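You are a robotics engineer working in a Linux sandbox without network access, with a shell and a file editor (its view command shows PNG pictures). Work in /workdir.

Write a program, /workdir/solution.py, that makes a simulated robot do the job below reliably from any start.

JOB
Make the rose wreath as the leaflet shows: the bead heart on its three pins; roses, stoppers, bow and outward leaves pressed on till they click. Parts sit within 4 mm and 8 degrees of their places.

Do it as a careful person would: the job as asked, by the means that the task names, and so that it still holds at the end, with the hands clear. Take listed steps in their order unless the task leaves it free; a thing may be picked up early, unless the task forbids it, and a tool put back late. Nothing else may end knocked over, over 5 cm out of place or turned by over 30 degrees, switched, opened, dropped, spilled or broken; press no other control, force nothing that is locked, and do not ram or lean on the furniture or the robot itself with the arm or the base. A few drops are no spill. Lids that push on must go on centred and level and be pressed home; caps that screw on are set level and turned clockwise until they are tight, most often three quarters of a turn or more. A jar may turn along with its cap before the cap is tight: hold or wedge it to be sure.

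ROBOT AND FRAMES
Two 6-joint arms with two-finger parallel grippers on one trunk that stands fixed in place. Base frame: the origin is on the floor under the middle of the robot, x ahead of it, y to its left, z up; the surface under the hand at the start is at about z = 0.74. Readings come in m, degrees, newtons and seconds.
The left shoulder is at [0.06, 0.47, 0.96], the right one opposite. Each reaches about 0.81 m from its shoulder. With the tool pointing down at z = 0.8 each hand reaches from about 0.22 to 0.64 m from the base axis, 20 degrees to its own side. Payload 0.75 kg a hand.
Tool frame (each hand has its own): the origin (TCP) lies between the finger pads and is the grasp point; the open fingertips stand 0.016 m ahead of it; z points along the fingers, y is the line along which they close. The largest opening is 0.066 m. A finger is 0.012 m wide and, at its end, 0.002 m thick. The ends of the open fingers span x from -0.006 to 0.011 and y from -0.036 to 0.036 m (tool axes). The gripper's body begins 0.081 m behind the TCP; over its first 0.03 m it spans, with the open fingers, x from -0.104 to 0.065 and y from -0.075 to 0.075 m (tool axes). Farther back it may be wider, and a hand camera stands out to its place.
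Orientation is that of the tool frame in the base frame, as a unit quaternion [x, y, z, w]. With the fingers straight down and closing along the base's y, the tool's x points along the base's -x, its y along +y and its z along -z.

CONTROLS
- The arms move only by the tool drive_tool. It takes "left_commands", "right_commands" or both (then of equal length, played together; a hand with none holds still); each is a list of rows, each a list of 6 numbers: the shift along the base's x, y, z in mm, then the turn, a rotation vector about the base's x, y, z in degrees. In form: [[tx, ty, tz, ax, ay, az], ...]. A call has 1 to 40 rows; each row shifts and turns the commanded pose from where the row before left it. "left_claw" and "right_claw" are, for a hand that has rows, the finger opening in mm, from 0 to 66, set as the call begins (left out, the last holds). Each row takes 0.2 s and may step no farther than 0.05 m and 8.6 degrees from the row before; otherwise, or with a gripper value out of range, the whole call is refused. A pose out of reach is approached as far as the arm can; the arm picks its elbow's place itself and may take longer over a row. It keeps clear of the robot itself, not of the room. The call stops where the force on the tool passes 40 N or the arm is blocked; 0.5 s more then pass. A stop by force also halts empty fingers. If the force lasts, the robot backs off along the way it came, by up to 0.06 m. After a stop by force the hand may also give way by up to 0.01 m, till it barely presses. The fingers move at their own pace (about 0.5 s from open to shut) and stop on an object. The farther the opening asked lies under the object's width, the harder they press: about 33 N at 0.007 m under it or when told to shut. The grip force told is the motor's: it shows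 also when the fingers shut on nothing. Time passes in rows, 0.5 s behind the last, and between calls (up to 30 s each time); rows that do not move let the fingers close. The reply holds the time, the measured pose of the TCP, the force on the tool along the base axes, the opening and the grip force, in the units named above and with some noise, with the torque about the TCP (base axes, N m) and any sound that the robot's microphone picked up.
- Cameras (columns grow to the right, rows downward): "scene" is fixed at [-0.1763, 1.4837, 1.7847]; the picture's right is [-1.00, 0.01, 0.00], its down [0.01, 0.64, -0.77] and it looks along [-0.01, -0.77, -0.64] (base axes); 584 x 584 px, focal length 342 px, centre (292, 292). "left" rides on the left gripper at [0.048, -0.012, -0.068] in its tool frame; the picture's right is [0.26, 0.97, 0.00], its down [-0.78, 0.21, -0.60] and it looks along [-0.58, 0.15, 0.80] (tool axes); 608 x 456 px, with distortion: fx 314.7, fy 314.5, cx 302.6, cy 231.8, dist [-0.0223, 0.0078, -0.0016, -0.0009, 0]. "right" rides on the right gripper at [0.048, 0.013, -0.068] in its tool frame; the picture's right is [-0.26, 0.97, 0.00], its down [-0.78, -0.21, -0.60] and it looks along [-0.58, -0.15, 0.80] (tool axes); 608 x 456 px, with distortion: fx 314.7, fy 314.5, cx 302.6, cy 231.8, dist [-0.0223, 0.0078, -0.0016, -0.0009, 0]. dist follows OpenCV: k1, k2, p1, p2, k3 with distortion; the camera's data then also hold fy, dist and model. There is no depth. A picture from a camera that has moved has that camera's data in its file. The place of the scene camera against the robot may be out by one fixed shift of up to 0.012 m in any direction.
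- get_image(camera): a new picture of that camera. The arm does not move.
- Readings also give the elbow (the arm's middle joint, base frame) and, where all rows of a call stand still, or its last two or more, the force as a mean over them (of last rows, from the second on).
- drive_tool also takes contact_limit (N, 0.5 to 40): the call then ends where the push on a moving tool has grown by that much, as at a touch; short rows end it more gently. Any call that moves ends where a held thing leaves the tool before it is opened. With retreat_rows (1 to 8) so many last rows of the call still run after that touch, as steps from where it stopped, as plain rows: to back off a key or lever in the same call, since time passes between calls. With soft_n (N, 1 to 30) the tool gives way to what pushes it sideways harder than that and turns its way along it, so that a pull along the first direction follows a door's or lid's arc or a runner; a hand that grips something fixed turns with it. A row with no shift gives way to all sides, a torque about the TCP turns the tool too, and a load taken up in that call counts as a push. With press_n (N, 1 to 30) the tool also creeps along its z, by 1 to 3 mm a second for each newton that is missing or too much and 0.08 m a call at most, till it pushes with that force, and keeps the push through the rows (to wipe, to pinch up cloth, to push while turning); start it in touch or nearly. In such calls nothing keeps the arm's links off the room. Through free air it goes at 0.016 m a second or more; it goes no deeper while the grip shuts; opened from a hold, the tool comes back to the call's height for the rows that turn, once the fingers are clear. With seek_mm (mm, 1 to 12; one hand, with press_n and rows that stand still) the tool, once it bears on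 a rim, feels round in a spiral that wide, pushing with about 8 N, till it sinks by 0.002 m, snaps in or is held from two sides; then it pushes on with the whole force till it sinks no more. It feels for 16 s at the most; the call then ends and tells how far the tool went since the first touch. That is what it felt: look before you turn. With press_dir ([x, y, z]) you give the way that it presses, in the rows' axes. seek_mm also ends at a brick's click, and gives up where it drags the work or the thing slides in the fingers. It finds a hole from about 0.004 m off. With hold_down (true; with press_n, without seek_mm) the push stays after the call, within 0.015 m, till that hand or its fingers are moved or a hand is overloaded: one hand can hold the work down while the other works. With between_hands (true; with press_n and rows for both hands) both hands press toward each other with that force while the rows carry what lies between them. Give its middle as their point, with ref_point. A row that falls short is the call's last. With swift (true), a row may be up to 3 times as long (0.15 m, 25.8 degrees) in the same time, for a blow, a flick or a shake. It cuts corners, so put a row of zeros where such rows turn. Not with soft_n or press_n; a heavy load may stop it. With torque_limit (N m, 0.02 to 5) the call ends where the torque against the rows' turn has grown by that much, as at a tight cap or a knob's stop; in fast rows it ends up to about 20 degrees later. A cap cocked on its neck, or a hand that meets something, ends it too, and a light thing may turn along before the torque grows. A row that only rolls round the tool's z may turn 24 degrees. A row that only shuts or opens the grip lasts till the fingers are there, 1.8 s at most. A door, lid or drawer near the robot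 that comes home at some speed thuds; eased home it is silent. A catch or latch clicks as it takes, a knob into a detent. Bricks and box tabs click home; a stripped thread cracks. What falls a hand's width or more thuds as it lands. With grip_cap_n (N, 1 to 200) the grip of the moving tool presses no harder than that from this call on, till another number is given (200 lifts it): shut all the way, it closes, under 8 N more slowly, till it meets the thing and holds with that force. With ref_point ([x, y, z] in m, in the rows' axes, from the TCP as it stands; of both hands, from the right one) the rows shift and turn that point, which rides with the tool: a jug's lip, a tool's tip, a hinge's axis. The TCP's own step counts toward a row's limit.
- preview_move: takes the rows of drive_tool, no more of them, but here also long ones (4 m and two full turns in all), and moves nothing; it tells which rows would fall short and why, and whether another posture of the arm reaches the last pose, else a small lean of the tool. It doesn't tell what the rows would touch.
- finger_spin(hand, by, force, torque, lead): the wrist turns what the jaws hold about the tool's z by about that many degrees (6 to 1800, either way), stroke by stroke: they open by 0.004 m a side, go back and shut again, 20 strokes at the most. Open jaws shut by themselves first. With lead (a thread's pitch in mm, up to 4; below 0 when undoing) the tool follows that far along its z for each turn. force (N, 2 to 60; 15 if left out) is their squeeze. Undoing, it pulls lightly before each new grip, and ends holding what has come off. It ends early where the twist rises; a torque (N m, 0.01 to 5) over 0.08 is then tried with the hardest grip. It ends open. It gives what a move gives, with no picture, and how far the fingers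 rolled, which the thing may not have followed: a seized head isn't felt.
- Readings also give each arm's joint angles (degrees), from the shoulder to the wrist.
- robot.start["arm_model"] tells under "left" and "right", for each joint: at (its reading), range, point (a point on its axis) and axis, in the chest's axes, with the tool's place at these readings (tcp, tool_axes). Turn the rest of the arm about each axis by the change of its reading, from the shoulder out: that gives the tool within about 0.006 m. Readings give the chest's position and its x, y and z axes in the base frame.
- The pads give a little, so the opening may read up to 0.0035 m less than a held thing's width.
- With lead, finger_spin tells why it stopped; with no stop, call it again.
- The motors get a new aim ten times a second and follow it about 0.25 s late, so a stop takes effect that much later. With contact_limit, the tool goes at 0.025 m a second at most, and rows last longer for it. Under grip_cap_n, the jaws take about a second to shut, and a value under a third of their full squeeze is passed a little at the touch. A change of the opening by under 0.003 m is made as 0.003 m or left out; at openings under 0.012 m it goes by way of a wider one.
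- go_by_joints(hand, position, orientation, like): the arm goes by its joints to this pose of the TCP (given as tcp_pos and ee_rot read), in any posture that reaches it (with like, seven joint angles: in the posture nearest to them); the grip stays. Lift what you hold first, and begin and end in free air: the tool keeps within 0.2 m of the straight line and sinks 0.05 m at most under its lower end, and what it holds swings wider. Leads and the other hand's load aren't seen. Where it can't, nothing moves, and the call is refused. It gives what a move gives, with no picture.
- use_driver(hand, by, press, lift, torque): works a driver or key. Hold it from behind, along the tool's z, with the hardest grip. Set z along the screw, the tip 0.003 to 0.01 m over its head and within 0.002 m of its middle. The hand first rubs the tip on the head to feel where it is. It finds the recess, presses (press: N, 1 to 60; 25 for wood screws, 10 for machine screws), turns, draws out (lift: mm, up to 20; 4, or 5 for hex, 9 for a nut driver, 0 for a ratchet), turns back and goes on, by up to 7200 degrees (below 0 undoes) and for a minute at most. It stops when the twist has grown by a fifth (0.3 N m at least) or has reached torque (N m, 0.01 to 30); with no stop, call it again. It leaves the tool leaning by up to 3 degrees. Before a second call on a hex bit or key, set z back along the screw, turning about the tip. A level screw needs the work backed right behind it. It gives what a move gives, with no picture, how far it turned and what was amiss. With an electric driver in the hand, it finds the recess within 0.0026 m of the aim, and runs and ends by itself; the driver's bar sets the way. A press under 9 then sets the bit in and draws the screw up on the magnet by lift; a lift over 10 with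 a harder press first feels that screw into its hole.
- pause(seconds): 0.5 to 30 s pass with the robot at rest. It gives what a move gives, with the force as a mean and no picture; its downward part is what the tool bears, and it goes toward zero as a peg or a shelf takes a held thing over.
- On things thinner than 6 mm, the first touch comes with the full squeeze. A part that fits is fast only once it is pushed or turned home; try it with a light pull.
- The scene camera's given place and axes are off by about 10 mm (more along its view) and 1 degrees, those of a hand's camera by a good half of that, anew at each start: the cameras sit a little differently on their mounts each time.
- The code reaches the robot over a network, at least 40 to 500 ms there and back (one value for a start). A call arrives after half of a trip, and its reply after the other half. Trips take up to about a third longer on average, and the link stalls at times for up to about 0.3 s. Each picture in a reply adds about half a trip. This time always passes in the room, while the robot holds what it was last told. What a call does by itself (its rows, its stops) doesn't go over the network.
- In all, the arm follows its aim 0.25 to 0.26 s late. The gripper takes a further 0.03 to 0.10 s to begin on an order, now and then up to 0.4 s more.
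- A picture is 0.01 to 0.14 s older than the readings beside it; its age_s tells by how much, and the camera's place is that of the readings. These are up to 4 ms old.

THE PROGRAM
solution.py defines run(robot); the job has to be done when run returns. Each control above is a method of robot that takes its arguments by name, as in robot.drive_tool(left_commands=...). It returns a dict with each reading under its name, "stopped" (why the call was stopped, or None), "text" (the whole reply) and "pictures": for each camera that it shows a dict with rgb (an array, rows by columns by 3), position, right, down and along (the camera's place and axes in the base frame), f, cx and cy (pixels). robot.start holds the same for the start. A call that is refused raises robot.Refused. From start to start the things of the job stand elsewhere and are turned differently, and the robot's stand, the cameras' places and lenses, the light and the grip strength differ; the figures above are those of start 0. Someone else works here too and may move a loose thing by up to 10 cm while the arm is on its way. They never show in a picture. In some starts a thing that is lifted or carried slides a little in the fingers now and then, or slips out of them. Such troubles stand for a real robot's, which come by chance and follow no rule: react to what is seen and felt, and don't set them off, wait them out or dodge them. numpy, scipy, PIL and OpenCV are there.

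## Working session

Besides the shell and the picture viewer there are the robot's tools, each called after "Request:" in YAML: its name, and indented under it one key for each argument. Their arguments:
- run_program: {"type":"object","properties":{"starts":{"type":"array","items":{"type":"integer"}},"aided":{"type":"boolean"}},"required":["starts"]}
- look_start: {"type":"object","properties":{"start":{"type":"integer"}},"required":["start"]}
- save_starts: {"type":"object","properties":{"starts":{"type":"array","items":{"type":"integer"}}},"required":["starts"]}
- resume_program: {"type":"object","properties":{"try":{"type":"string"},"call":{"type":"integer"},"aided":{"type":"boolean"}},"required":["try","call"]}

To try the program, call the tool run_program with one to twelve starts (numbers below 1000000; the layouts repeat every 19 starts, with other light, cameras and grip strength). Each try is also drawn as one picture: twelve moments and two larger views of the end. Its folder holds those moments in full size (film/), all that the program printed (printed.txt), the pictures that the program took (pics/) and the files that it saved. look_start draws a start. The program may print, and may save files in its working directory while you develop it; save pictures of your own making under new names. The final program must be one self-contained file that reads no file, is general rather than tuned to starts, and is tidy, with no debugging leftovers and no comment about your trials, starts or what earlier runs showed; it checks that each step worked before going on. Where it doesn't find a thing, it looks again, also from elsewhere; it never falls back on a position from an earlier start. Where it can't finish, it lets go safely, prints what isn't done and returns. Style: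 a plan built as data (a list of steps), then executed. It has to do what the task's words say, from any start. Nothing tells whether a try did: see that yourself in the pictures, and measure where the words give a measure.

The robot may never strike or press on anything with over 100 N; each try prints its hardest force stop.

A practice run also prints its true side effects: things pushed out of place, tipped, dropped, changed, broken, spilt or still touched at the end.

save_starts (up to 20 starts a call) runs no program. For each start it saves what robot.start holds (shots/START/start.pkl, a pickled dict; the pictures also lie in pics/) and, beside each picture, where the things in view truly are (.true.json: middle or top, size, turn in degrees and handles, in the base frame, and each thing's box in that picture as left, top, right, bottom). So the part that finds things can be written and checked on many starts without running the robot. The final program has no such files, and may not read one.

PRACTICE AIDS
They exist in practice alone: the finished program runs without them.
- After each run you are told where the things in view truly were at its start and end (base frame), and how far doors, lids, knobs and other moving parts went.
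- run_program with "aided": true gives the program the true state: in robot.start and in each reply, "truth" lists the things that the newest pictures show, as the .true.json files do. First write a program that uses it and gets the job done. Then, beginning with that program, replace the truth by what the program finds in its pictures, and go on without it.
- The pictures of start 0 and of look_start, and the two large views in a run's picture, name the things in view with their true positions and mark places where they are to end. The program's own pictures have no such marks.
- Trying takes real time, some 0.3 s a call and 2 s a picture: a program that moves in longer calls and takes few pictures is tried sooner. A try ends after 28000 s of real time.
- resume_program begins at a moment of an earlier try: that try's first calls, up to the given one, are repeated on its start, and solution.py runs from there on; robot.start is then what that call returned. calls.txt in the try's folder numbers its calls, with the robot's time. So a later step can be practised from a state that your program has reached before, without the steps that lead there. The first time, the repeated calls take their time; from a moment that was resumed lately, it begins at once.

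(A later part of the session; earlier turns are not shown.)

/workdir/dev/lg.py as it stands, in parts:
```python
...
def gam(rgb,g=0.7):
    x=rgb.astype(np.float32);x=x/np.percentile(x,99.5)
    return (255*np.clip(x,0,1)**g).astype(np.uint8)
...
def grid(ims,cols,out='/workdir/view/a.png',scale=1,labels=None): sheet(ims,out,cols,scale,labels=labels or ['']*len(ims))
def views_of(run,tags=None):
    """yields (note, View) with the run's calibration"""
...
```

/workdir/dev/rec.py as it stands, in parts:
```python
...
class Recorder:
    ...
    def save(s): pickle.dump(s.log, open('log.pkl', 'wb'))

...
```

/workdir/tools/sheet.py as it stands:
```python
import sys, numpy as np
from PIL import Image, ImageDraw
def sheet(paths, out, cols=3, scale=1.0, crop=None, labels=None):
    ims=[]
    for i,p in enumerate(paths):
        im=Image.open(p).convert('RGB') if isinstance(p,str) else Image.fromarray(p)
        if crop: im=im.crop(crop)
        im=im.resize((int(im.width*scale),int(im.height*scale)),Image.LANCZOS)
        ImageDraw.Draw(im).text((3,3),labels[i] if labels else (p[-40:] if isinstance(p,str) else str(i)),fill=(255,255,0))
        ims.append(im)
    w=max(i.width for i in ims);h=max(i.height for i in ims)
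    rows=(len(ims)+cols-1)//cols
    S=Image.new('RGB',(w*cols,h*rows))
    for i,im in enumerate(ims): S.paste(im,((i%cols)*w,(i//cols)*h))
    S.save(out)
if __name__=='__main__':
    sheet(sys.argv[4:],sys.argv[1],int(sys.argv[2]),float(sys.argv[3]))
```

```bash
cd /workdir; cat src/a_base.py src/b_arm.py src/c_view.py src/d_calib.py
```

```text
import itertools
from collections import namedtuple

import cv2
import numpy as np
from scipy.optimize import least_squares
from scipy.spatial.transform import Rotation

TABLE = 0.74
HANDS = ("left", "right")
inv = np.linalg.inv
norm = np.linalg.norm
rad = np.radians


class Trouble(Exception):
    """A step did not go as planned."""


# ---------------------------------------------------------------- poses

def rot_y(a):
    c, s = np.cos(a), np.sin(a)
    return np.array([[c, 0, s], [0, 1, 0], [-s, 0, c]])


def rot_z(a):
    c, s = np.cos(a), np.sin(a)
    return np.array([[c, -s, 0], [s, c, 0], [0, 0, 1]])


def frame(rot=None, pos=(0, 0, 0)):
    m = np.eye(4)
    m[:3, 3] = pos
    if rot is not None:
        m[:3, :3] = rot
    return m


def twist(v):
    """The pose with shift v[:3] and rotation vector v[3:]."""
    return frame(cv2.Rodrigues(np.array(v[3:6], float))[0], v[:3])


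def turn_between(a, b):
    """Rotation vector, in base axes, that turns pose a into pose b."""
    return Rotation.from_matrix(b[:3, :3] @ a[:3, :3].T).as_rotvec()


def level(x, y, z, yaw):
    return frame(rot_z(yaw), (x, y, z))


def shifted(m, d):
    return frame(m[:3, :3], m[:3, 3] + d)


def raised(m, dz):
    return shifted(m, (0, 0, dz))


def apply(m, points):
    return np.asarray(points) @ m[:3, :3].T + m[:3, 3]


def wrap(a):
    return (a + np.pi) % (2 * np.pi) - np.pi


def yaw_of(m):
    return np.arctan2(m[1, 0] - m[0, 1], m[0, 0] + m[1, 1])


def tool_pose(pos, heading, lean):
    """Fingers down, the camera looking along heading, the fingertips swung that way by lean."""
    return frame(rot_z(heading) @ rot_y(-lean) @ np.diag([-1.0, 1, -1]), pos)


def circle(radius, z=0.0, n=24):
    a = np.arange(n) * 2 * np.pi / n
    return np.c_[radius * np.cos(a), radius * np.sin(a), np.full(n, z)]


# ---------------------------------------------------------------- arms

class Arm:
    """One arm: its kinematics, their calibration, and motion that allows for joint friction.

    Joint vectors q are the motors' readings: pan, shoulder, elbow, roll, pitch, spin.
    Poses are true ones unless a name says otherwise."""

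    UPPER, CRANK, FORE, HAND = np.hypot(0.3, 0.05955), np.arctan2(0.05955, 0.3), 0.3, 0.1997
    LOW, HIGH = rad([-170, -100, 22, -120, 12, -170]), rad([170, 68, 172, 120, 122, 170])
    FRICTION = rad([0.28, 0.76, 0.52, 0.15, 0.1, 0.35])

    def __init__(self, robot, side):
        self.robot, self.side, self.reply = robot, side, robot.start
        model = robot.start["arm_model"][side]
        self.shoulder = np.array(robot.start["chest position"]) + model["point"][1]
        told = frame(Rotation.from_matrix(np.transpose(model["tool_axes"])).as_matrix(), robot.start[side + "_tcp_pos"])
        self.told_mount = inv(told) @ camera_pose(robot.start["pictures"][side])
        self.mat_colour = mat_colour(robot.start["pictures"][side]["rgb"])
        self.aim = None
        self.sag = np.zeros(6)
        self.set_errors(np.zeros(18))

    def set_errors(self, errors):
        """Camera mount (6), joint zeros (6) and the place of the arm's foot (6)."""
        self.errors = errors
        self.mount = twist(np.r_[errors[:3], 0, 0, 0]) @ self.told_mount @ twist(np.r_[0, 0, 0, errors[3:6]])
        self.zeros = errors[6:12]
        self.foot = frame(pos=self.shoulder) @ twist(errors[12:]) @ frame(pos=-self.shoulder)

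    def forward(self, q):
        upper = rot_z(q[0]) @ rot_y(q[1])
        fore = upper @ rot_y(q[2])
        tool = fore @ rot_z(q[3]) @ rot_y(q[4]) @ rot_z(q[5])
        reach = upper @ [np.sin(self.CRANK), 0, np.cos(self.CRANK)] * self.UPPER + fore[:, 2] * self.FORE
        return frame(tool, self.shoulder + reach + tool[:, 2] * self.HAND)

    def inverse(self, m):
        """Joint angles for a pose; beyond the arm's reach, those of the stretched arm."""
        w = m[:3, 3] - m[:3, 2] * self.HAND - self.shoulder
        bend = np.arccos(np.clip((w @ w - self.UPPER ** 2 - self.FORE ** 2) / (2 * self.UPPER * self.FORE), -1, 1))
        pan = np.arctan2(w[1], w[0])
        lift = (np.arctan2(np.hypot(w[0], w[1]), w[2]) - self.CRANK
                - np.arctan2(self.FORE * np.sin(bend), self.UPPER + self.FORE * np.cos(bend)))
        r = (rot_z(pan) @ rot_y(lift + bend + self.CRANK)).T @ m[:3, :3]
        return np.array([pan, lift, bend + self.CRANK, np.arctan2(r[1, 2], r[0, 2]),
                         np.arccos(np.clip(r[2, 2], -1, 1)), np.arctan2(r[2, 1], -r[2, 0])])

    def pose_at(self, q):
        return self.foot @ self.forward(q + self.zeros)

    def joints_for(self, m):
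        return self.inverse(inv(self.foot) @ m) - self.zeros

    def margin(self, m):
        """How far the joints stay from their limits at this pose, in radians."""
        q = self.joints_for(m)
        return min((q - self.LOW).min(), (self.HIGH - q).min())

    def jacobian(self, q):
        here = self.forward(q)
        steps = [self.forward(q + d) for d in np.eye(6) * 1e-5]
        return np.array([np.r_[m[:3, 3] - here[:3, 3], turn_between(here, m)] for m in steps]).T / 1e-5

    def bearing(self, pos):
        return np.arctan2(pos[1] - self.shoulder[1], pos[0] - self.shoulder[0])

    def read(self, name):
        return self.reply[f"{self.side}_{name}"]

    @property
    def told_pose(self):
        return frame(Rotation.from_quat(self.read("ee_rot")).as_matrix(), self.read("tcp_pos"))

    @property
    def joints(self):
        return self.inverse(self.told_pose)

    @property
    def pose(self):
        return self.pose_at(self.joints)

    def anchor(self):
        """Make the commanded pose a known one. Only in free air."""
        here = self.told_pose
        self.reply = self.robot.go_by_joints(hand=self.side, position=here[:3, 3].tolist(),
                                             orientation=Rotation.from_matrix(here[:3, :3]).as_quat().tolist())
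        self.aim = here

    def send(self, aims, rest=2, claw=None, **options):
        """Command these poses row by row. Returns why the call was stopped, if it was."""
        rows = []
        for aim in aims:
            rows.append(np.r_[(aim[:3, 3] - self.aim[:3, 3]) * 1000, np.degrees(turn_between(self.aim, aim))].tolist())
            self.aim = aim
        rows += [[0.0] * 6] * rest
        if claw is not None:
            options[self.side + "_claw"] = float(claw * 1000)
        for first in range(0, len(rows), 40):
            self.reply = self.robot.drive_tool(**{self.side + "_commands": rows[first:first + 40]}, **options)
            if self.reply["stopped"]:
                self.aim = self.told_pose
                break
        return self.reply["stopped"]

    def line(self, start, end, step):
        """Commanded poses along a straight line; the wrist turns the way that its joints allow."""
        q0, q1 = self.inverse(start), self.inverse(end)
        n = int(max(1, np.ceil(norm(end[:3, 3] - start[:3, 3]) / step),
                    np.ceil(max(norm(turn_between(start, end)), abs(q1[5] - q0[5] - q1[0] + q0[0])) / rad(6))))
        return [frame(self.forward(q0 + (q1 - q0) * t)[:3, :3], start[:3, 3] + (end[:3, 3] - start[:3, 3]) * t)
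                for t in np.arange(1, n + 1) / n]


# ---------------------------------------------------------------- pictures

def camera_pose(picture):
    axes = np.transpose([picture["right"], picture["down"], picture["along"]])
    return frame(Rotation.from_matrix(axes).as_matrix(), picture["position"])


def tints(rgb):
    """How much warmer than grey a colour is, and how much greener, whatever its brightness."""
    r, g, b = np.moveaxis(np.log(rgb + 6.0), -1, 0)
    return r - b, g - (r + b) / 2


def mat_colour(rgb):
    """The colour of the work mat: the bluest of the well-lit surfaces."""
    colours = blur(rgb.astype(np.float32), 2)[::4, ::4].reshape(-1, 3)
    warm, green = tints(colours)
    own = colours.mean(1) > 0.45 * np.percentile(colours.mean(1), 95)
    own &= warm < np.percentile(warm[own], 3) + 0.16
    own &= green < np.percentile(green[own], 10) + 0.05
    return np.median(colours[own], 0)


class View:
    """A picture of a hand camera, with the arm's joints as it was taken. The mat is grey (120) in it."""

    def __init__(self, arm, picture):
        self.arm = arm
        self.rgb = (picture["rgb"] * (120 / arm.mat_colour)).astype(np.float32)
        self.joints = arm.inverse(camera_pose(picture) @ inv(arm.told_mount))
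        self.opening = arm.read("grip_width")
        self.focal = np.array([picture["f"], picture["fy"]])
        self.centre = np.array([picture["cx"], picture["cy"]]) - 0.5
        self.dist = np.array(picture["dist"][:4])
        self.refresh()

    def refresh(self):
        self.tool = self.arm.pose_at(self.joints)
        self.camera = self.tool @ self.arm.mount

    def project(self, points, camera=None):
        camera = self.camera if camera is None else camera
        p = (np.asarray(points) - camera[:3, 3]) @ camera[:3, :3]
        x, y = (p[..., i] / np.maximum(p[..., 2], 1e-3) for i in (0, 1))
        k1, k2, p1, p2 = self.dist
        r2 = np.minimum(x * x + y * y, 4)
        k = 1 + k1 * r2 + k2 * r2 * r2
        bent = [x * k + 2 * p1 * x * y + p2 * (r2 + 2 * x * x), y * k + p1 * (r2 + 2 * y * y) + 2 * p2 * x * y]
        return np.stack(bent, -1) * self.focal + self.centre

    def rays(self, pixels):
        flat = (np.reshape(pixels, (-1, 1, 2)) - self.centre) / self.focal
        flat = cv2.undistortPoints(flat, np.eye(3), self.dist).reshape(-1, 2)
        return np.c_[flat, np.ones(len(flat))] @ self.camera[:3, :3].T

    def on_plane(self, pixels, z):
        d = self.rays(pixels)
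        return self.camera[:3, 3] + d * ((z - self.camera[2, 3]) / np.minimum(d[:, 2], -1e-3))[:, None]

    def inside(self, pixels, border=3):
        size = np.array(self.rgb.shape[1::-1])
        return ((pixels > border) & (pixels < size - 1 - border)).all(-1)


def sample(image, pixels):
    pixels = np.asarray(pixels, np.float32)
    grid = pixels.reshape(len(pixels), -1, 2)
    values = cv2.remap(image, grid[..., 0], grid[..., 1], cv2.INTER_LINEAR, borderMode=cv2.BORDER_REPLICATE)
    return values.reshape(pixels.shape[:-1] + image.shape[2:])


def disc(size):
    return cv2.getStructuringElement(cv2.MORPH_ELLIPSE, (size, size))


def blur(image, sigma):
    return cv2.GaussianBlur(image, (0, 0), sigma)


def hull(pixels):
    return cv2.convexHull(np.asarray(pixels, np.float32))[:, 0]


# ---------------------------------------------------------------- the form and the calibration on it

def mirrored(*pairs):
    return [(x / 1000, s * y / 1000) for x, y in pairs for s in ((1, -1) if y else (1,))]


# The form's own frame: on the bench, x from the heart's tip toward its notch.
RED_PEGS = mirrored((30, 27))
CREAM_PEGS = mirrored((82, 36), (-61, 0))
PINK_PEGS = mirrored((78, 91), (27, 80), (-19, 28))
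LEAF_PEGS = mirrored((140.7, 97.9), (39.3, 150.1))
BOW_PEG = (-0.126, 0.0)
PINS = mirrored((123, 0), (-46, 85))
PAD, RIM = 0.024, 0.023
ROSE_PEG_TOP, RIM_PEG_TOP, PIN_TOP = 0.044, 0.038, 0.041
GREEN_PEGS = ([(*p, PAD, ROSE_PEG_TOP) for p in RED_PEGS + CREAM_PEGS + PINK_PEGS]
              + [(*p, RIM, RIM_PEG_TOP) for p in LEAF_PEGS + [BOW_PEG]])
PEG_MIDDLES = np.array([(x, y, (foot + top) / 2 - 0.0006) for x, y, foot, top in GREEN_PEGS])
PEG_SHAPES = np.array([np.vstack([circle(0.0025, foot, 12), circle(0.0025, top - 0.0035, 12), circle(0.001, top, 12)])
                       + (x, y, 0) for x, y, foot, top in GREEN_PEGS])
ERROR_SPREAD = np.r_[[0.006] * 3, [0.008] * 3, 0.02, 0.008, 0.008, 0.05, 0.05, 0.05, [0.004] * 3, 0.003, 0.003, 0.001]


def green_spots(view):
    """Small dark green spots on a lighter ground, as rows of column, row and area."""
    smooth = blur(view.rgb, 0.8)
    red = smooth[..., 0]
    ground = cv2.morphologyEx(red, cv2.MORPH_CLOSE, disc(23))
    count, labels, boxes, middles = cv2.connectedComponentsWithStats(((red < 0.62 * ground) & (ground > 45)).astype(np.uint8))
    spots = []
    for i in range(1, count):
        x, y, w, h, area = boxes[i]
        if not 12 < area < 1200 or max(w, h) > 75 or not view.inside(np.array([[x, y], [x + w, y + h]]), 1).all():
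            continue
        own = labels[y:y + h, x:x + w] == i
        r, g, b = smooth[y:y + h, x:x + w][own].mean(0)
        if g > 0.85 * r and b < 0.9 * g and area > 0.8 * cv2.contourArea(hull(np.argwhere(own))):
            spots.append((*middles[i], area))
    return np.reshape(spots, (-1, 3))


def guess_form(view):
    """The form's pose by the pattern of its pegs, and how many of them agree."""
    found = view.on_plane(view.spots[:, :2], TABLE + PEG_MIDDLES[0, 2]) @ [1, 1j, 0] if len(view.spots) else []
    pegs = PEG_MIDDLES @ [1, 1j, 0]
    best, pose = 0, None
    first, second = np.array(list(itertools.permutations(range(11), 2))).T
    for a, b in itertools.combinations(found, 2):
        if not 0.04 < abs(b - a) < 0.13:
            continue
        turns = (b - a) / (pegs[second] - pegs[first])
        for turn, i in zip(turns, first):
            if abs(abs(turn) - 1) < 0.12:
                placed = a + (pegs - pegs[i]) * turn
                score = np.exp(-(abs(placed[:, None] - found).min(1) / 0.007) ** 2).sum()
                if score > best:
                    origin = a - pegs[i] * turn
                    best, pose = score, level(origin.real, origin.imag, TABLE, np.angle(turn))
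    return pose, best


def match_pegs(view, form, slack):
    """Which pegs the view shows, and where their middles are in it. Slack is in pixels."""
    if len(view.spots) < 3:
        return np.zeros(0, int), np.zeros((0, 2))
    points, spots = apply(form, PEG_MIDDLES), view.spots[:, :2]
    pixels = view.project(points)
    shifts = (spots[:, None] - pixels).reshape(-1, 2)
    shifts = np.vstack([shifts[norm(shifts, axis=1) < slack], [0, 0]])
    gaps = norm(pixels[None, :, None] + shifts[:, None, None] - spots, axis=3).min(2)
    pixels = pixels + shifts[np.exp(-(gaps / min(9, slack)) ** 2).sum(1).argmax()]
    camera = view.camera
    for limit in (12, 7, 3):
        gaps = norm(pixels[:, None] - spots, axis=2)
        seen = np.flatnonzero(gaps.min(1) < min(limit, slack))
        own = gaps.argmin(1)[seen]
        if len(seen) < 3:
            return np.zeros(0, int), np.zeros((0, 2))
        fit = least_squares(lambda v: np.r_[(view.project(points[seen], view.camera @ twist(v)) - spots[own]).ravel(),
                                            v / np.repeat([0.01, 0.05], 3)], np.zeros(6), loss="soft_l1")
        camera = view.camera @ twist(fit.x)
        pixels = view.project(points, camera)
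    whole, middles = [], []
    for peg, spot in zip(seen, view.spots[own]):
        m = cv2.moments(hull(view.project(apply(form, PEG_SHAPES[peg]), camera)))
        if 0.7 < spot[2] / m["m00"] < 1.45:
            whole.append(peg)
            middles.append(spot[:2] + pixels[peg] - np.array([m["m10"], m["m01"]]) / m["m00"])
    return np.array(whole, int), np.reshape(middles, (-1, 2))


def adjust(arms, views, form):
    """Fit both arms' errors and the form's pose to the pegs seen in the views. Returns that pose and the misfit."""
    def unpack(x):
        for i, arm in enumerate(arms):
            arm.set_errors(x[3 + 18 * i:21 + 18 * i] * ERROR_SPREAD)
        for view in views:
            view.refresh()
        return form @ level(x[0] * 0.02, x[1] * 0.02, 0, x[2] * 0.1)

    def misfit(x):
        points = apply(unpack(x), PEG_MIDDLES)
        gaps = [(v.project(points[v.pegs]) - v.peg_pixels) / np.where(v.pegs < 11, 0.7, 1.5)[:, None] for v in views]
        return np.r_[np.concatenate(gaps).ravel(), x[:3] * 0.1, x[3:]]

    start = np.concatenate([np.zeros(3)] + [arm.errors / ERROR_SPREAD for arm in arms])
    fit = least_squares(misfit, start, loss="soft_l1", f_scale=1.5, ftol=1e-4)
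    return unpack(fit.x), 0.7 * np.median(abs(fit.fun[:-len(start)]))
```

```bash
cd /workdir; cat dev/build.py dev/rec.py dev/x.py dev/lg.py
```

```text
import sys,glob
parts=sorted(glob.glob('/workdir/src/[a-y]_*.py'))
src=''.join(open(p).read() for p in parts)
open('/workdir/dev/core.py','w').write(src)
extra=''.join(open(p).read() for p in sys.argv[1:])
open('/workdir/solution.py','w').write(src+extra)


import pickle, time, io, zlib
np.set_printoptions(precision=4, suppress=True, linewidth=200)
class Recorder:
    def __init__(s, robot):
        s._r = robot; s.start = robot.start; s.Refused = robot.Refused; s.log = [('start', {}, robot.start)]; s.n = 0
    def __getattr__(s, name):
        f = getattr(s._r, name)
        def g(**kw):
            r = f(**kw); s.n += 1
            r2 = dict(r)
            if r.get('pictures'):
                r2['pictures'] = {c: dict(p, rgb=cv2.imencode('.png', p['rgb'])[1]) for c, p in r['pictures'].items()}
            s.log.append((name, kw, r2)); return r
        return g
    def note(s, tag, **kw): s.log.append(('note', dict(kw, tag=tag), {}))
    def save(s): pickle.dump(s.log, open('log.pkl', 'wb'))

def run(robot):
    import sys, traceback
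    robot = Recorder(robot); out = sys.stdout; sys.stdout = open('out.txt', 'w', buffering=1)
    try: go(robot)
    except BaseException:
        traceback.print_exc(file=sys.stdout); print(traceback.format_exc()[-200:], file=out)
    finally:
        sys.stdout.close(); sys.stdout = out; robot.save()

def mv(a,M,claw=None,rest=2,step=0.04,**o):
    if a.margin(M)<-0.02: print('skip',M[:3,3]);return 'skip'
    s=a.send(a.line(a.aim,a.forward(a.joints_for(M)),step),claw=claw,rest=rest,**o)
    a.robot.note('aim',side=a.side,aim=a.aim)
    if s: print('stopped',s)
    return s
TRUTH=[]
def look(a,tag=None,**kw):
    if tag: a.robot.note(tag,**kw)
    r=a.robot.get_image(camera=a.side)
    v=View(a,r['pictures'][a.side]);v.truth=r.get('truth');return v
def aim_view(a,c,heading,lean,dist,side=0,low=0.84):
    for back in np.arange(0,0.2,0.01):
        M=tool_pose([0,0,0],heading,lean);C=M@a.mount
        d=C[:3,2]*np.cos(0.22)-C[:3,1]*np.sin(0.22)
        b=a.bearing(c)
        M[:3,3]=c+M[:3,1]*side-d*dist-C[:3,3]-back*np.array([np.cos(b),np.sin(b),0])
        M[2,3]=max(M[2,3],low)
        if a.margin(M)>0.1: return M
def park(a): mv(a,tool_pose([0.3,0.35 if a.side=='left' else -0.35,1.0],rad(-20 if a.side=='left' else 20),0))
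def calibrate(robot):
    arms=[Arm(robot,h) for h in HANDS];L,R=arms
    for a in arms: a.anchor()
    v=View(L,robot.start['pictures']['left']);v.spots=green_spots(v)
    form,sc=guess_form(v);park(R);views=[]
    c=apply(form,[0.02,0,0.03])
    for a in arms:
        for turn,lean,dist,side in [(0,0,.26,0),(50,-5,.24,0),(90,0,.28,0),(25,22,.2,.05),(0,35,.2,0),(-25,22,.2,-.05),(-90,0,.28,0),(-50,-5,.24,0),(0,-20,.22,0),(20,5,.18,-.05)]:
            M=aim_view(a,c,a.bearing(c)+rad(turn),rad(lean),dist,side)
            if M is None: continue
            mv(a,M,rest=3);v=look(a);v.spots=green_spots(v);v.pegs,v.peg_pixels=match_pegs(v,form,70)
            if len(v.pegs)>=6: views.append(v)
            if len(views) and (turn,lean) in [(0,0),(90,0),(20,5)]: form,e=adjust(arms,views,form)
        print(a.side,e,a.errors[:3]*1e3,np.degrees(a.errors[3:12]))
        park(a)
    robot.note('calib',errors=[a.errors for a in arms],form=form,aims=[a.aim for a in arms],call=robot.n)
    return arms,form
def truth_things(start,form):
    import json,glob
    T={}
    for f in sorted(glob.glob(f'/workdir/shots/{start}/pics/*.true.json')):
        for t in json.load(open(f))['things']: T[(t['name'],*t['centre'])]=t
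    c=np.array([t for t in T.values() if 'form' in t['name']][0]['centre'])
    out=[]
    for t in T.values():
        p=apply(form,[t['centre'][0]-c[0]+0.012,t['centre'][1]-c[1],0]);out.append((t['name'],p,rad(t['yaw'])+yaw_of(form),t))
    return out
def this_start():
    import os;return int(os.getcwd().split('start')[-1].split('_')[0])
FR=rad([0.24,0.62,0.45,0.08,0.1,0.25])
def follow(a,poses,rest=2,dead=rad(0.04),**o):
    q=a.joints;play=getattr(a,'play',np.zeros(6));c0=a.inverse(a.aim);centre=c0-q-play;aims=[];last=a.aim;at=q.copy();p=play.copy()
    for m in poses:
        t=a.joints_for(m);go=abs(t-at)>dead
        p=np.where(go,np.sign(t-at)*FR,p);at=np.where(go,t,at)
        aim=a.forward(at+centre+p);aims+=a.line(last,aim,0.045);last=aim
    s=a.send(aims,rest=rest,**o)
    a.play=p if not s else np.zeros(6)
    a.robot.note('aim',side=a.side,aim=a.aim)
    return s
def glide(a,M,step=0.03,**o):
    P=a.line(a.told_pose,a.forward(a.joints_for(M)),step)
    return follow(a,[a.pose_at(a.inverse(p)) for p in P],**o)
def settle(a,M,tol=0.0005,n=8,verbose=True):
    for k in range(n):
        e=M[:3,3]-a.pose[:3,3]
        if verbose: print('   settle',(e*1000).round(1),np.degrees(a.joints_for(M)-a.joints).round(2))
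        if norm(e[:2])<tol and abs(e[2])<2*tol: return True
        follow(a,[M])
def state(a,ref):
    M=a.pose;t=a.reply['text']
    extra=[l for l in t.split('\n') if not l.startswith(('left_','right_','chest','clock','left joints','right joints'))]
    return f"{((M[:3,3]-ref[:3,3])*1000).round(1)} rot {np.degrees(turn_between(ref,M)).round(1)} F {a.reply.get(a.side+'_mean force',a.read('ft_force'))} w {a.read('grip_width')} g {a.read('grasp_force')} {extra}"
def survey_truth(arms,form):
    L,R=arms;T={}
    for a,ys in [(R,[-0.35,-0.12]),(L,[0.2,0.45])]:
        for y in ys:
            for x,lean in [(0.24,0),(0.44,5)]:
                mv(a,tool_pose([x,y,1.03],rad(15 if a is R else -15),rad(lean)),rest=3)
                for t in look(a,'survey').truth: T[(t['name'],*t['centre'])]=t
        park(a)
    c=np.array([t for t in T.values() if 'form' in t['name']][0]['centre'])
    def conv(t): return (t['name'],apply(form,[t['centre'][0]-c[0]+0.012,t['centre'][1]-c[1],0]),rad(t['yaw'])+yaw_of(form),t)
    return [conv(t) for t in T.values()],conv
import sys,pickle,glob,os
sys.path.insert(0,'/workdir/dev');sys.path.insert(0,'/workdir/tools')
from core import *
from sheet import sheet
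np.set_printoptions(precision=4,suppress=True,linewidth=200)
class Fake:
    def __init__(s,start): s.start=start
def load(run):
    log=pickle.load(open(glob.glob(f'/workdir/runs/{run}*/log.pkl')[0] if not os.path.exists(f'/workdir/runs/{run}/log.pkl') else f'/workdir/runs/{run}/log.pkl','rb'))
    r=Fake(log[0][2]);arms={h:Arm(r,h) for h in HANDS}
    return log,arms
def pic(reply):
    c,p=next(iter(reply['pictures'].items()));p=dict(p)
    if p['rgb'].ndim<3: p['rgb']=cv2.imdecode(p['rgb'],1)
    return c,p
def gam(rgb,g=0.7):
    x=rgb.astype(np.float32);x=x/np.percentile(x,99.5)
    return (255*np.clip(x,0,1)**g).astype(np.uint8)
from PIL import Image,ImageDraw
def plot(series,title='',size=(330,220),equal=False):
    """series: list of (x,y,colour or list of colours,line)"""
    im=Image.new('RGB',size,'white');d=ImageDraw.Draw(im)
    X=np.concatenate([np.ravel(s[0]) for s in series]);Y=np.concatenate([np.ravel(s[1]) for s in series])
    x0,x1,y0,y1=X.min(),X.max()+1e-9,Y.min(),Y.max()+1e-9
    if equal:
        s=max((x1-x0)/(size[0]-50),(y1-y0)/(size[1]-35));x1=x0+s*(size[0]-50);y1=y0+s*(size[1]-35)
    f=lambda x,y:(40+(x-x0)/(x1-x0)*(size[0]-50),size[1]-18-(y-y0)/(y1-y0)*(size[1]-35))
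    def ticks(a,b):
        st=10**np.floor(np.log10((b-a)/2.5));st*=max([k for k in(1,2,5) if (b-a)/(st*k)>=2.5]);return np.arange(np.ceil(a/st),np.floor(b/st)+1)*st
    for t in ticks(x0,x1): d.line([f(t,y0),f(t,y1)],fill=(220,220,220));d.text((f(t,y0)[0]-8,size[1]-14),f'{t:.4g}',fill='black')
    for t in ticks(y0,y1): d.line([f(x0,t),f(x1,t)],fill=(220,220,220) if abs(t)>1e-12 else (120,120,120));d.text((1,f(x0,t)[1]-5),f'{t:.4g}',fill='black')
    for s in series:
        P=[f(x,y) for x,y in zip(s[0],s[1])]
        if len(s)>3 and s[3]: d.line(P,fill=s[2])
        for i,(x,y) in enumerate(P): d.ellipse([x-1.5,y-1.5,x+1.5,y+1.5],fill=s[2] if isinstance(s[2],(str,tuple)) else s[2][i])
    d.text((45,1),title,fill='black');return np.array(im)
def grid(ims,cols,out='/workdir/view/a.png',scale=1,labels=None): sheet(ims,out,cols,scale,labels=labels or ['']*len(ims))
def views_of(run,tags=None):
    """yields (note, View) with the run's calibration"""
    log,arms=load(run);out=[];form=None
    for n,kw,r in log:
        if n=='note' and kw['tag']=='calib':
            for a,e in zip(arms.values(),kw['errors']): a.set_errors(e)
            form=kw['form']
    note={}
    for n,kw,r in log:
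        if n in('drive_tool','pause','go_by_joints'):
            for a in arms.values(): a.reply=r
        elif n=='note' and kw['tag'] not in('aim','calib'): note=kw
        elif n=='get_image':
            if tags is None or note.get('tag') in tags:
                c,p=pic(r)
                if c in arms: v=View(arms[c],p);v.truth=r.get('truth');v.note=note;out.append(v)
            note={}
    return out,arms,form
def draw(v,pts,col=(0,255,0),im=None,s=2,g=0.7,r=1):
    if im is None: im=cv2.resize(gam(v.rgb,g),None,fx=s,fy=s,interpolation=cv2.INTER_CUBIC)
    for u in v.project(pts).reshape(-1,2): cv2.circle(im,tuple(int(x) for x in np.clip((u+0.5)*s-0.5,-1e4,1e4)*16),r*16,col,-1,cv2.LINE_AA,4)
    return im
def truth_conv(form,truth):
    c=np.array([t for t in truth if 'form' in t['name']][0]['centre'])
    return lambda t:level(*apply(form,[t['centre'][0]-c[0]+0.012,t['centre'][1]-c[1],0]),rad(t['yaw'])+yaw_of(form))
def ortho(v,M,z,half=0.04,n=200):
    g=(np.arange(n)+0.5)/n*2*half-half;X,Y=np.meshgrid(g,-g)
    return sample(v.rgb,v.project(apply(M,np.stack([X,Y,X*0+z],-1))))
def closeups(run,name):
    V,arms,form=views_of(run,('close','survey'));conv=truth_conv(form,sum([v.truth for v in V],[]));out=[]
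    for v in V:
        if v.note['tag']=='close' and name in v.note['name']:
            c=[t for t in v.truth if t['name']==v.note['name'].replace('_part','')]
            if c:
                t=min(c,key=lambda t:norm(conv(t)[:3,3]-v.note['p']));v.part=conv(t);v.t=t;v.run=run;out.append(v)
    return out
```

```bash
cd /workdir; cat dev/learn.py; cat dev/e5.py dev/e6.py
```

```text
from lg import *
from scipy.sparse import coo_matrix
from scipy.sparse.linalg import lsqr
def contour(view,pieces,pose,spacing=3,hide=None):
    """returns vertex index pairs, weights, pixels, normals"""
    A,B,T,N,U=[],[],[],[],[];mask=np.zeros(view.rgb.shape[:2],np.uint8);off=0
    for piece in pieces:
        px=view.project(apply(pose,piece));a=cv2.convexHull(px.astype(np.float32),returnPoints=False)[:,0];b=np.roll(a,-1)
        cv2.fillConvexPoly(mask,np.round(np.clip(px[a],-3000,3000)*16).astype(np.int32),1,8,4)
        e=px[b]-px[a];L=norm(e,axis=1);c=np.cumsum(L);s=np.arange(spacing/2,c[-1],spacing);i=np.searchsorted(c,s);t=1-(c[i]-s)/L[i]
        A.append(a[i]+off);B.append(b[i]+off);T.append(t);N.append(e[i][:,::-1]*[1,-1]/L[i,None]);off+=len(piece)
    A,B,T,N=map(np.concatenate,(A,B,T,N));V=np.vstack(pieces)
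    U=view.project(apply(pose,V[A]*(1-T[:,None])+V[B]*T[:,None]))
    ok=view.inside(U,8)&(sample(mask,U+2.2*N)==0)
    if hide is not None: ok&=(sample(hide,U+3*N)==0)&(sample(hide,U-3*N)==0)
    return A[ok],B[ok],T[ok],U[ok],N[ok]
def edges(feat,U,N,R,least):
    s=np.arange(-R-2,R+2.01,0.5);prof=sample(feat,U[:,None]+s[:,None]*N[:,None])
    g=prof[:,:-4]-prof[:,4:];s=s[2:-2]
    k=(g*np.exp(-0.5*(s/R)**2)).argmax(1);top=g[np.arange(len(g)),k]
    w=np.clip(g-0.5*top[:,None],0,None)*(abs(s-s[k][:,None])<=2.5)
    return (w*s).sum(1)/(w.sum(1)+1e-9),(top>least)&(abs(s[k])<R)
def dproj(view,X,N):
    u=view.project(X);return np.stack([((view.project(X+d)-u)*N).sum(1) for d in np.eye(3)*1e-5],1)/1e-5
def learn(items,pieces,poses,Rs,basis=None,damp=1/0.001,posedof=True,least=4,verbose=True):
    """items: (view,feat,hide,pose index). basis: matrix (3V x P) mapping params to vertex moves"""
    sizes=np.cumsum([len(p) for p in pieces])[:-1];V=np.vstack(pieces).astype(float);nv=V.size;poses=list(poses)
    for R in Rs:
        rows,cols,vals,res=[],[],[],[];n=0;pieces=np.split(V,sizes)
        for view,feat,hide,k in items:
            M=poses[k];A,B,T,U,N=contour(view,pieces,M,3,hide)
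            if len(U)<5: continue
            d,ok=edges(feat,U,N,R,least);A,B,T,U,N,d=[x[ok] for x in(A,B,T,U,N,d)]
            X=V[A]*(1-T[:,None])+V[B]*T[:,None];G=dproj(view,apply(M,X),N)@M[:3,:3];w=1/np.sqrt(1+(d/(0.25*R+0.3))**2);r=n+np.arange(len(d));n+=len(d)
            for j in range(3):
                rows+=[r,r];cols+=[3*A+j,3*B+j];vals+=[w*G[:,j]*(1-T),w*G[:,j]*T]
            if posedof:
                rows+=[r]*3;cols+=[np.full(len(r),nv+3*k+j) for j in range(3)];vals+=[w*G[:,0],w*G[:,1],w*(G[:,1]*X[:,0]-G[:,0]*X[:,1])/0.02]
            res.append(np.c_[w*d,d])
        res=np.vstack(res);J=coo_matrix((np.concatenate(vals),(np.concatenate(rows),np.concatenate(cols))),(n,nv+3*len(poses))).tocsr()
        H=(J.T@J).toarray();g=J.T@res[:,0]
        Bm=np.eye(nv) if basis is None else basis(V)
        from scipy.linalg import block_diag
        Bf=block_diag(Bm,np.eye(3*len(poses)));x=Bf@np.linalg.solve(Bf.T@H@Bf+np.diag(np.r_[np.full(Bm.shape[1],damp*8),np.full(3*len(poses),300.)]**2),Bf.T@g)
        V=V+x[:nv].reshape(-1,3)
        for k in range(len(poses)):
            p=x[nv+3*k:nv+3*k+3];poses[k]=poses[k]@level(p[0],p[1],0,p[2]/0.02)
        if verbose: print(R,n,np.median(abs(res[:,1])).round(3),np.percentile(abs(res[:,1]),90).round(2))
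    return np.split(V,sizes),poses
def show(view,pieces,pose,half=110,s=2,hide=None):
    im=cv2.resize(gam(view.rgb,0.7),None,fx=s,fy=s,interpolation=cv2.INTER_CUBIC)
    for u in contour(view,pieces,pose,2,hide)[3]: cv2.circle(im,tuple(int(x) for x in ((u+0.5)*s-0.5)*16),10,(0,0,255),-1,cv2.LINE_AA,4)
    c=(view.project(apply(pose,np.vstack(pieces).mean(0)))*s).astype(int);im=np.pad(im,((1000,1000),(1000,1000),(0,0)));c=np.clip(c,-300,1400)+1000;h=int(half*s)
    return im[c[1]-h:c[1]+h,c[0]-h:c[0]+h]
FING=np.array([[x,y,z] for z,xs,ys in [(16.8,(-3,8),(0,2.8)),(-50,(-25,22),(5,27)),(-60,(-25,22),(5,27))] for x in xs for y in ys])/1000
def finger_mask(v,grow=4):
    m=np.zeros(v.rgb.shape[:2],np.uint8)
    for sg in(-1,1): cv2.fillConvexPoly(m,np.clip(hull(v.project(apply(v.tool,(FING+[0,v.opening/2,0])*[1,sg,1]))),-3000,3000).astype(np.int32),1)
    return cv2.dilate(m,disc(2*grow+1))
def warmth(v): return blur(v.rgb[...,0]-v.rgb[...,2],0.7)
def gather(runs,name,feat=warmth):
    items=[];poses=[];keys={}
    for run in runs:
        for v in closeups(run,name):
            k=(run,*v.t['centre'])
            if k not in keys: keys[k]=len(poses);poses.append(v.part)
            items.append((v,feat(v),finger_mask(v),keys[k]))
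    return items,poses

def go(robot):
    S=this_start()
    if S==5:
        L=Arm(robot,'left');L.anchor()
        mv(L,tool_pose([0.4,0.1,0.86],rad(-30),rad(10)));q=L.inverse(L.aim)
        for d in [0.12]*22+[-0.12]*26+[0.12]*22:
            q=q+rad(d)*np.array([0.5,1,-0.8,0.3,0.3,0.6]);L.send([L.forward(q)]);robot.note('aim',side='left',aim=L.aim)
        rng=np.random.default_rng(0)
        for k in range(10):
            M=tool_pose(np.array([0.38,0.12,0.86])+rng.uniform(-1,1,3)*[0.06,0.08,0.02],rad(-30),rad(10))
            glide(L,raised(M,0.04));glide(L,M,step=0.012);print('target',k);settle(L,M)
        return
    arms,form=calibrate(robot);L,R=arms
    things,conv=survey_truth(arms,form)
    roses=sorted([t for t in things if 'rose' in t[0]],key=lambda t:norm(t[1][:2]-[0.35,-0.25]))
    a=R
    for k,(peg,off,h) in enumerate([(RED_PEGS[1],0,0.028),(CREAM_PEGS[2],0.002,0.032),(PINK_PEGS[1],0.004,0.036)]):
        n,p,yaw,t=roses[k];lean=rad(10)
        G=tool_pose(p+[0,0,h],a.bearing(p),lean)
        glide(a,raised(G,0.09),claw=0.066);v=look(a,'pre',p=p)
        n,p,yaw,t=min([conv(t) for t in v.truth if t['name']==n],key=lambda t:norm(t[1]-p));print(n,p,t)
        G=tool_pose(p+[0,0,h],a.bearing(p),lean)
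        glide(a,raised(G,0.03));settle(a,raised(G,0.03),0.001);glide(a,G,step=0.01);settle(a,G,0.001);look(a,'open',p=p,yaw=yaw)
        a.send([],rest=5,claw=0);print('shut',state(a,G));G=a.pose;look(a,'shut',p=p,yaw=yaw)
        glide(a,raised(G,0.1));print('lifted',state(a,G));print(min([t for t in look(a,'held').truth if t['name']==n],key=lambda t:-t['centre'][2]))
        q=apply(form,[*peg,0]);P=level(*(q+[0,0,PAD]),a.bearing(q))@inv(level(*p,a.bearing(p)))@G;P=shifted(P,[0,off,0])
        print('margin',a.margin(P))
        glide(a,raised(P,0.07));glide(a,raised(P,0.026),step=0.012);settle(a,raised(P,0.026))
        print(min([t for t in look(a,'hover').truth if t['name']==n],key=lambda t:norm(conv(t)[1]-q)))
        for z in np.arange(0.022,0.0,-0.004):
            follow(a,[raised(P,z)]);print(round(z,3),state(a,P))
        look(a,'down')
        for f in [5,10,18,26]:
            a.send([],rest=8,press_n=f,press_dir=[0,0,-1]);print('press',f,state(a,P),np.degrees(a.inverse(a.aim)-a.joints).round(2))
            print(min([t for t in look(a,'pressed').truth if t['name']==n],key=lambda t:norm(conv(t)[1]-q)))
        a.send([],rest=3);print('after',state(a,P))
        a.send([],rest=4,claw=min(0.066,a.read('grip_width')+0.012));print('open',state(a,P))
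        a.aim=a.told_pose;a.send([raised(a.aim,0.01*i) for i in range(1,10)]);print('up',state(a,P));a.anchor();a.play=np.zeros(6)
        print([t for t in look(a,'left').truth if 'form' in t['name'] or norm(conv(t)[1]-q)<0.03])

def go(robot):
    arms,form=calibrate(robot);L,R=arms
    things,conv=survey_truth(arms,form)
    def near(name,ref): return sorted([t for t in things if name in t[0]],key=lambda t:norm(t[1][:2]-ref))
    def shots(a,thing,specs,low=0.805):
        n,p,yaw,t=thing
        for turn,lean,dist in specs:
            c=p+[0,0,t['size'][2]/2]
            M=aim_view(a,c,a.bearing(c)+rad(turn),rad(lean),dist,low=low)
            if M is None or M[0,3]-0.2*M[0,2]<0.14: continue
            mv(a,M,rest=3);v=look(a,'close',name=n,p=p)
            same=[conv(t) for t in v.truth if t['name']==n]
            if same:
                new=min(same,key=lambda t:norm(t[1]-p))
                if norm(new[1]-p)<0.11: p=new[1]
        mv(a,raised(a.pose,0.05))
    for t in near('rose',(0.42,-0.25))[:5]: shots(R,t,[(0,-32,.14),(0,0,.125),(80,0,.125),(-80,0,.125),(0,28,.14)])
    around=[(0,-32,.14),(0,0,.13),(55,0,.13),(110,0,.13),(160,0,.13),(30,25,.14),(0,30,.14),(-30,25,.14),(-55,0,.13),(-110,0,.13),(-160,0,.13)]
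    for t in near('bow',(0.3,0))[:1]: shots(R,t,around,0.82)
    park(R)
    for t in near('leaf',(0.42,0.4))[:3]: shots(L,t,[(0,-32,.12),(0,0,.115),(80,0,.115),(150,0,.115),(-80,0,.115),(0,28,.12)],0.785)
    for t in near('stopper',(0.42,0.4))[:1]: shots(L,t,[(0,-32,.11),(0,0,.11),(80,0,.11),(0,28,.11)],0.785)
    for t in near('bead',(0.42,0.4))[:1]:
        shots(L,t,[(0,-25,.27),(70,-15,.26),(-70,-15,.26)])
        for d in PINS+[(-0.09,0),(0.09,0.09),(0.09,-0.09)]:
            shots(L,(t[0]+'_part',apply(level(*t[1],t[2]+np.pi/2),[d[0]-0.012,d[1],0]),0,t[3]),[(0,-20,.15)])
    p=[t for t in things if t[0]=='leaflet' and abs(t[1][1]-form[1,3])<0.2][0][1]
    for dy,x,z,lean in [(0.06,0.47,0.93,20),(0.03,0.50,0.9,30)]:
        mv(L,tool_pose([x+p[0]-0.723,p[1]+dy,z],0,rad(lean)),rest=3);look(L,'close',name='leaflet',p=p)
```

View /workdir/start0/pics/000_left.png

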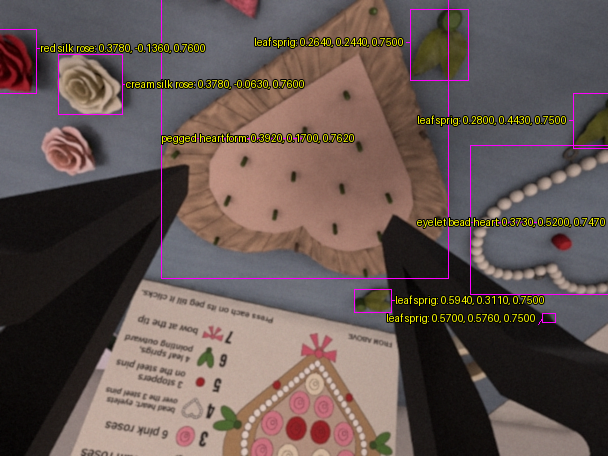

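View /workdir/start0/pics/000_scene.png

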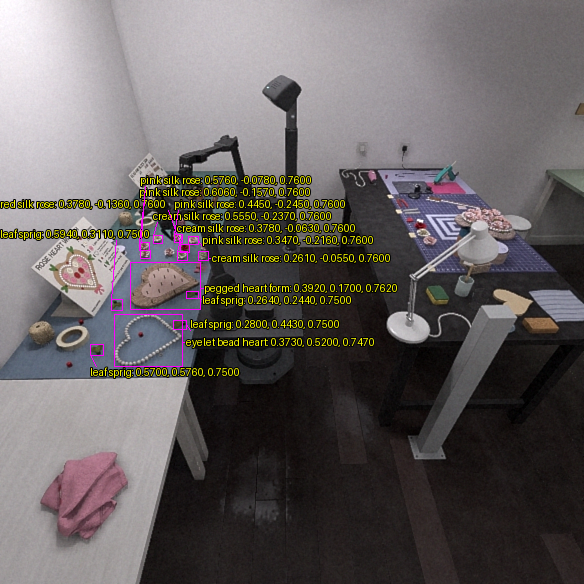

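```bash
cd /workdir; cat tools/sheet.py; ls shots; ls runs/009_start3 runs/009_start3/pics | head -30; cat > dev/an15.py <<'E'
from lg import *
V,arms,form=views_of('006_start2',('survey',))
grid([gam(v.rgb) for v in V],4,scale=0.6,labels=[str(i) for i in range(len(V))])
E
cd dev; python3 an15.py
```

```text
import sys, numpy as np
from PIL import Image, ImageDraw
def sheet(paths, out, cols=3, scale=1.0, crop=None, labels=None):
    ims=[]
    for i,p in enumerate(paths):
        im=Image.open(p).convert('RGB') if isinstance(p,str) else Image.fromarray(p)
        if crop: im=im.crop(crop)
        im=im.resize((int(im.width*scale),int(im.height*scale)),Image.LANCZOS)
        ImageDraw.Draw(im).text((3,3),labels[i] if labels else (p[-40:] if isinstance(p,str) else str(i)),fill=(255,255,0))
        ims.append(im)
    w=max(i.width for i in ims);h=max(i.height for i in ims)
    rows=(len(ims)+cols-1)//cols
    S=Image.new('RGB',(w*cols,h*rows))
    for i,im in enumerate(ims): S.paste(im,((i%cols)*w,(i//cols)*h))
    S.save(out)
if __name__=='__main__':
    sheet(sys.argv[4:],sys.argv[1],int(sys.argv[2]),float(sys.argv[3]))
0
1
10
11
12
13
14
15
16
17
18
2
3
4
5
6
7
8
9
runs/009_start3:
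calls.txt
film
film.png
log.pkl
out.txt
pics
printed.txt
solution.py

runs/009_start3/pics:
000_left.json
000_left.png
000_right.json
000_right.png
000_scene.json
000_scene.png
006_left.json
006_left.png
008_left.json
008_left.png
011_left.json
011_left.png
013_left.json
013_left.png
016_left.json
016_left.png
018_left.json
018_left.png
021_left.json
```

View /workdir/view/a.png

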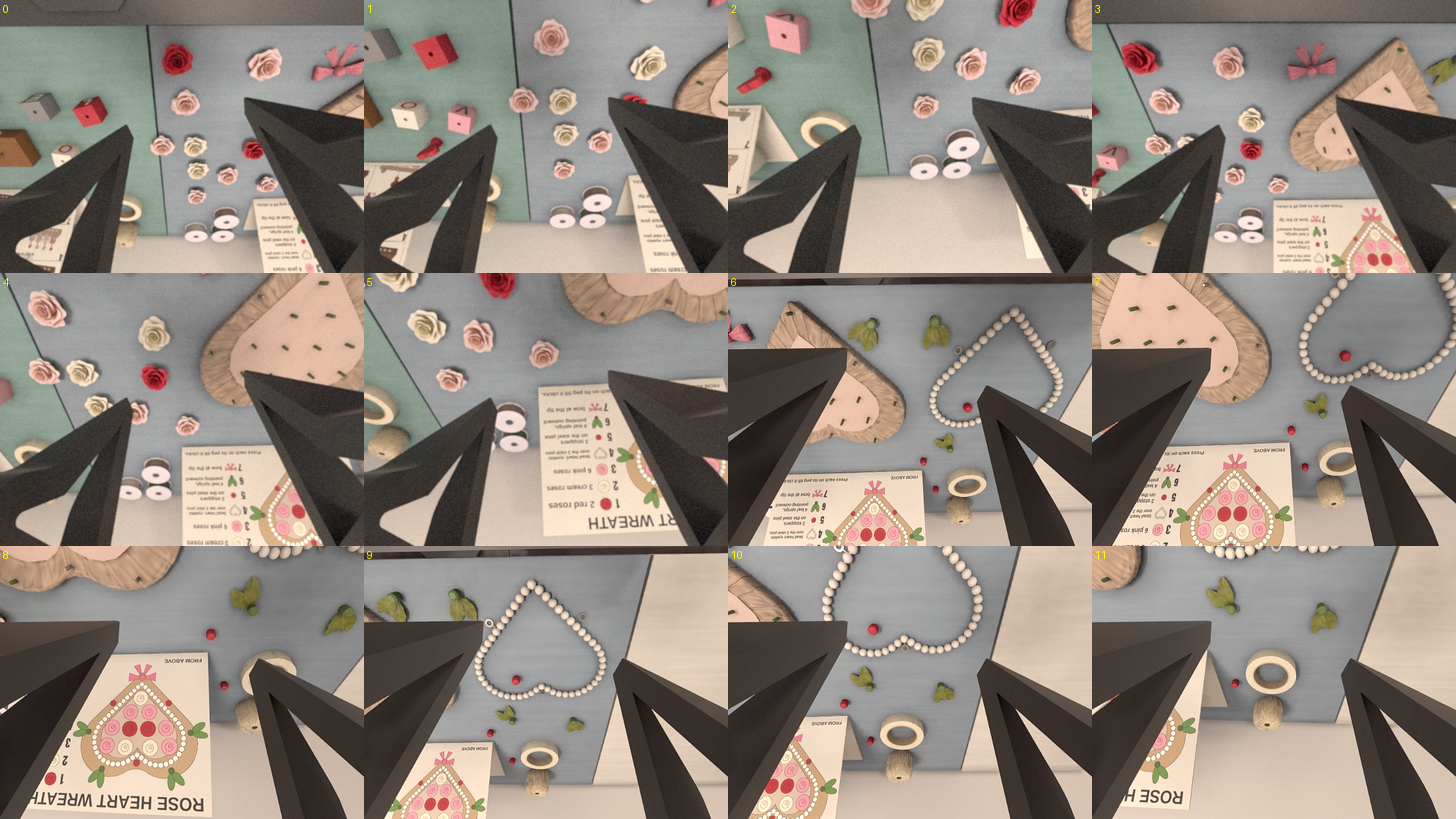

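```bash
cd /workdir/dev; cat > an15.py <<'E'
from lg import *
V,arms,form=views_of('006_start2',('survey',))
v=V[8]
im=cv2.resize(gam(v.rgb)[170:420,100:370],None,fx=4,fy=4,interpolation=cv2.INTER_CUBIC)
Image.fromarray(im).save('/workdir/view/a.png')
E
python3 an15.py
```

```text
(no output)
```

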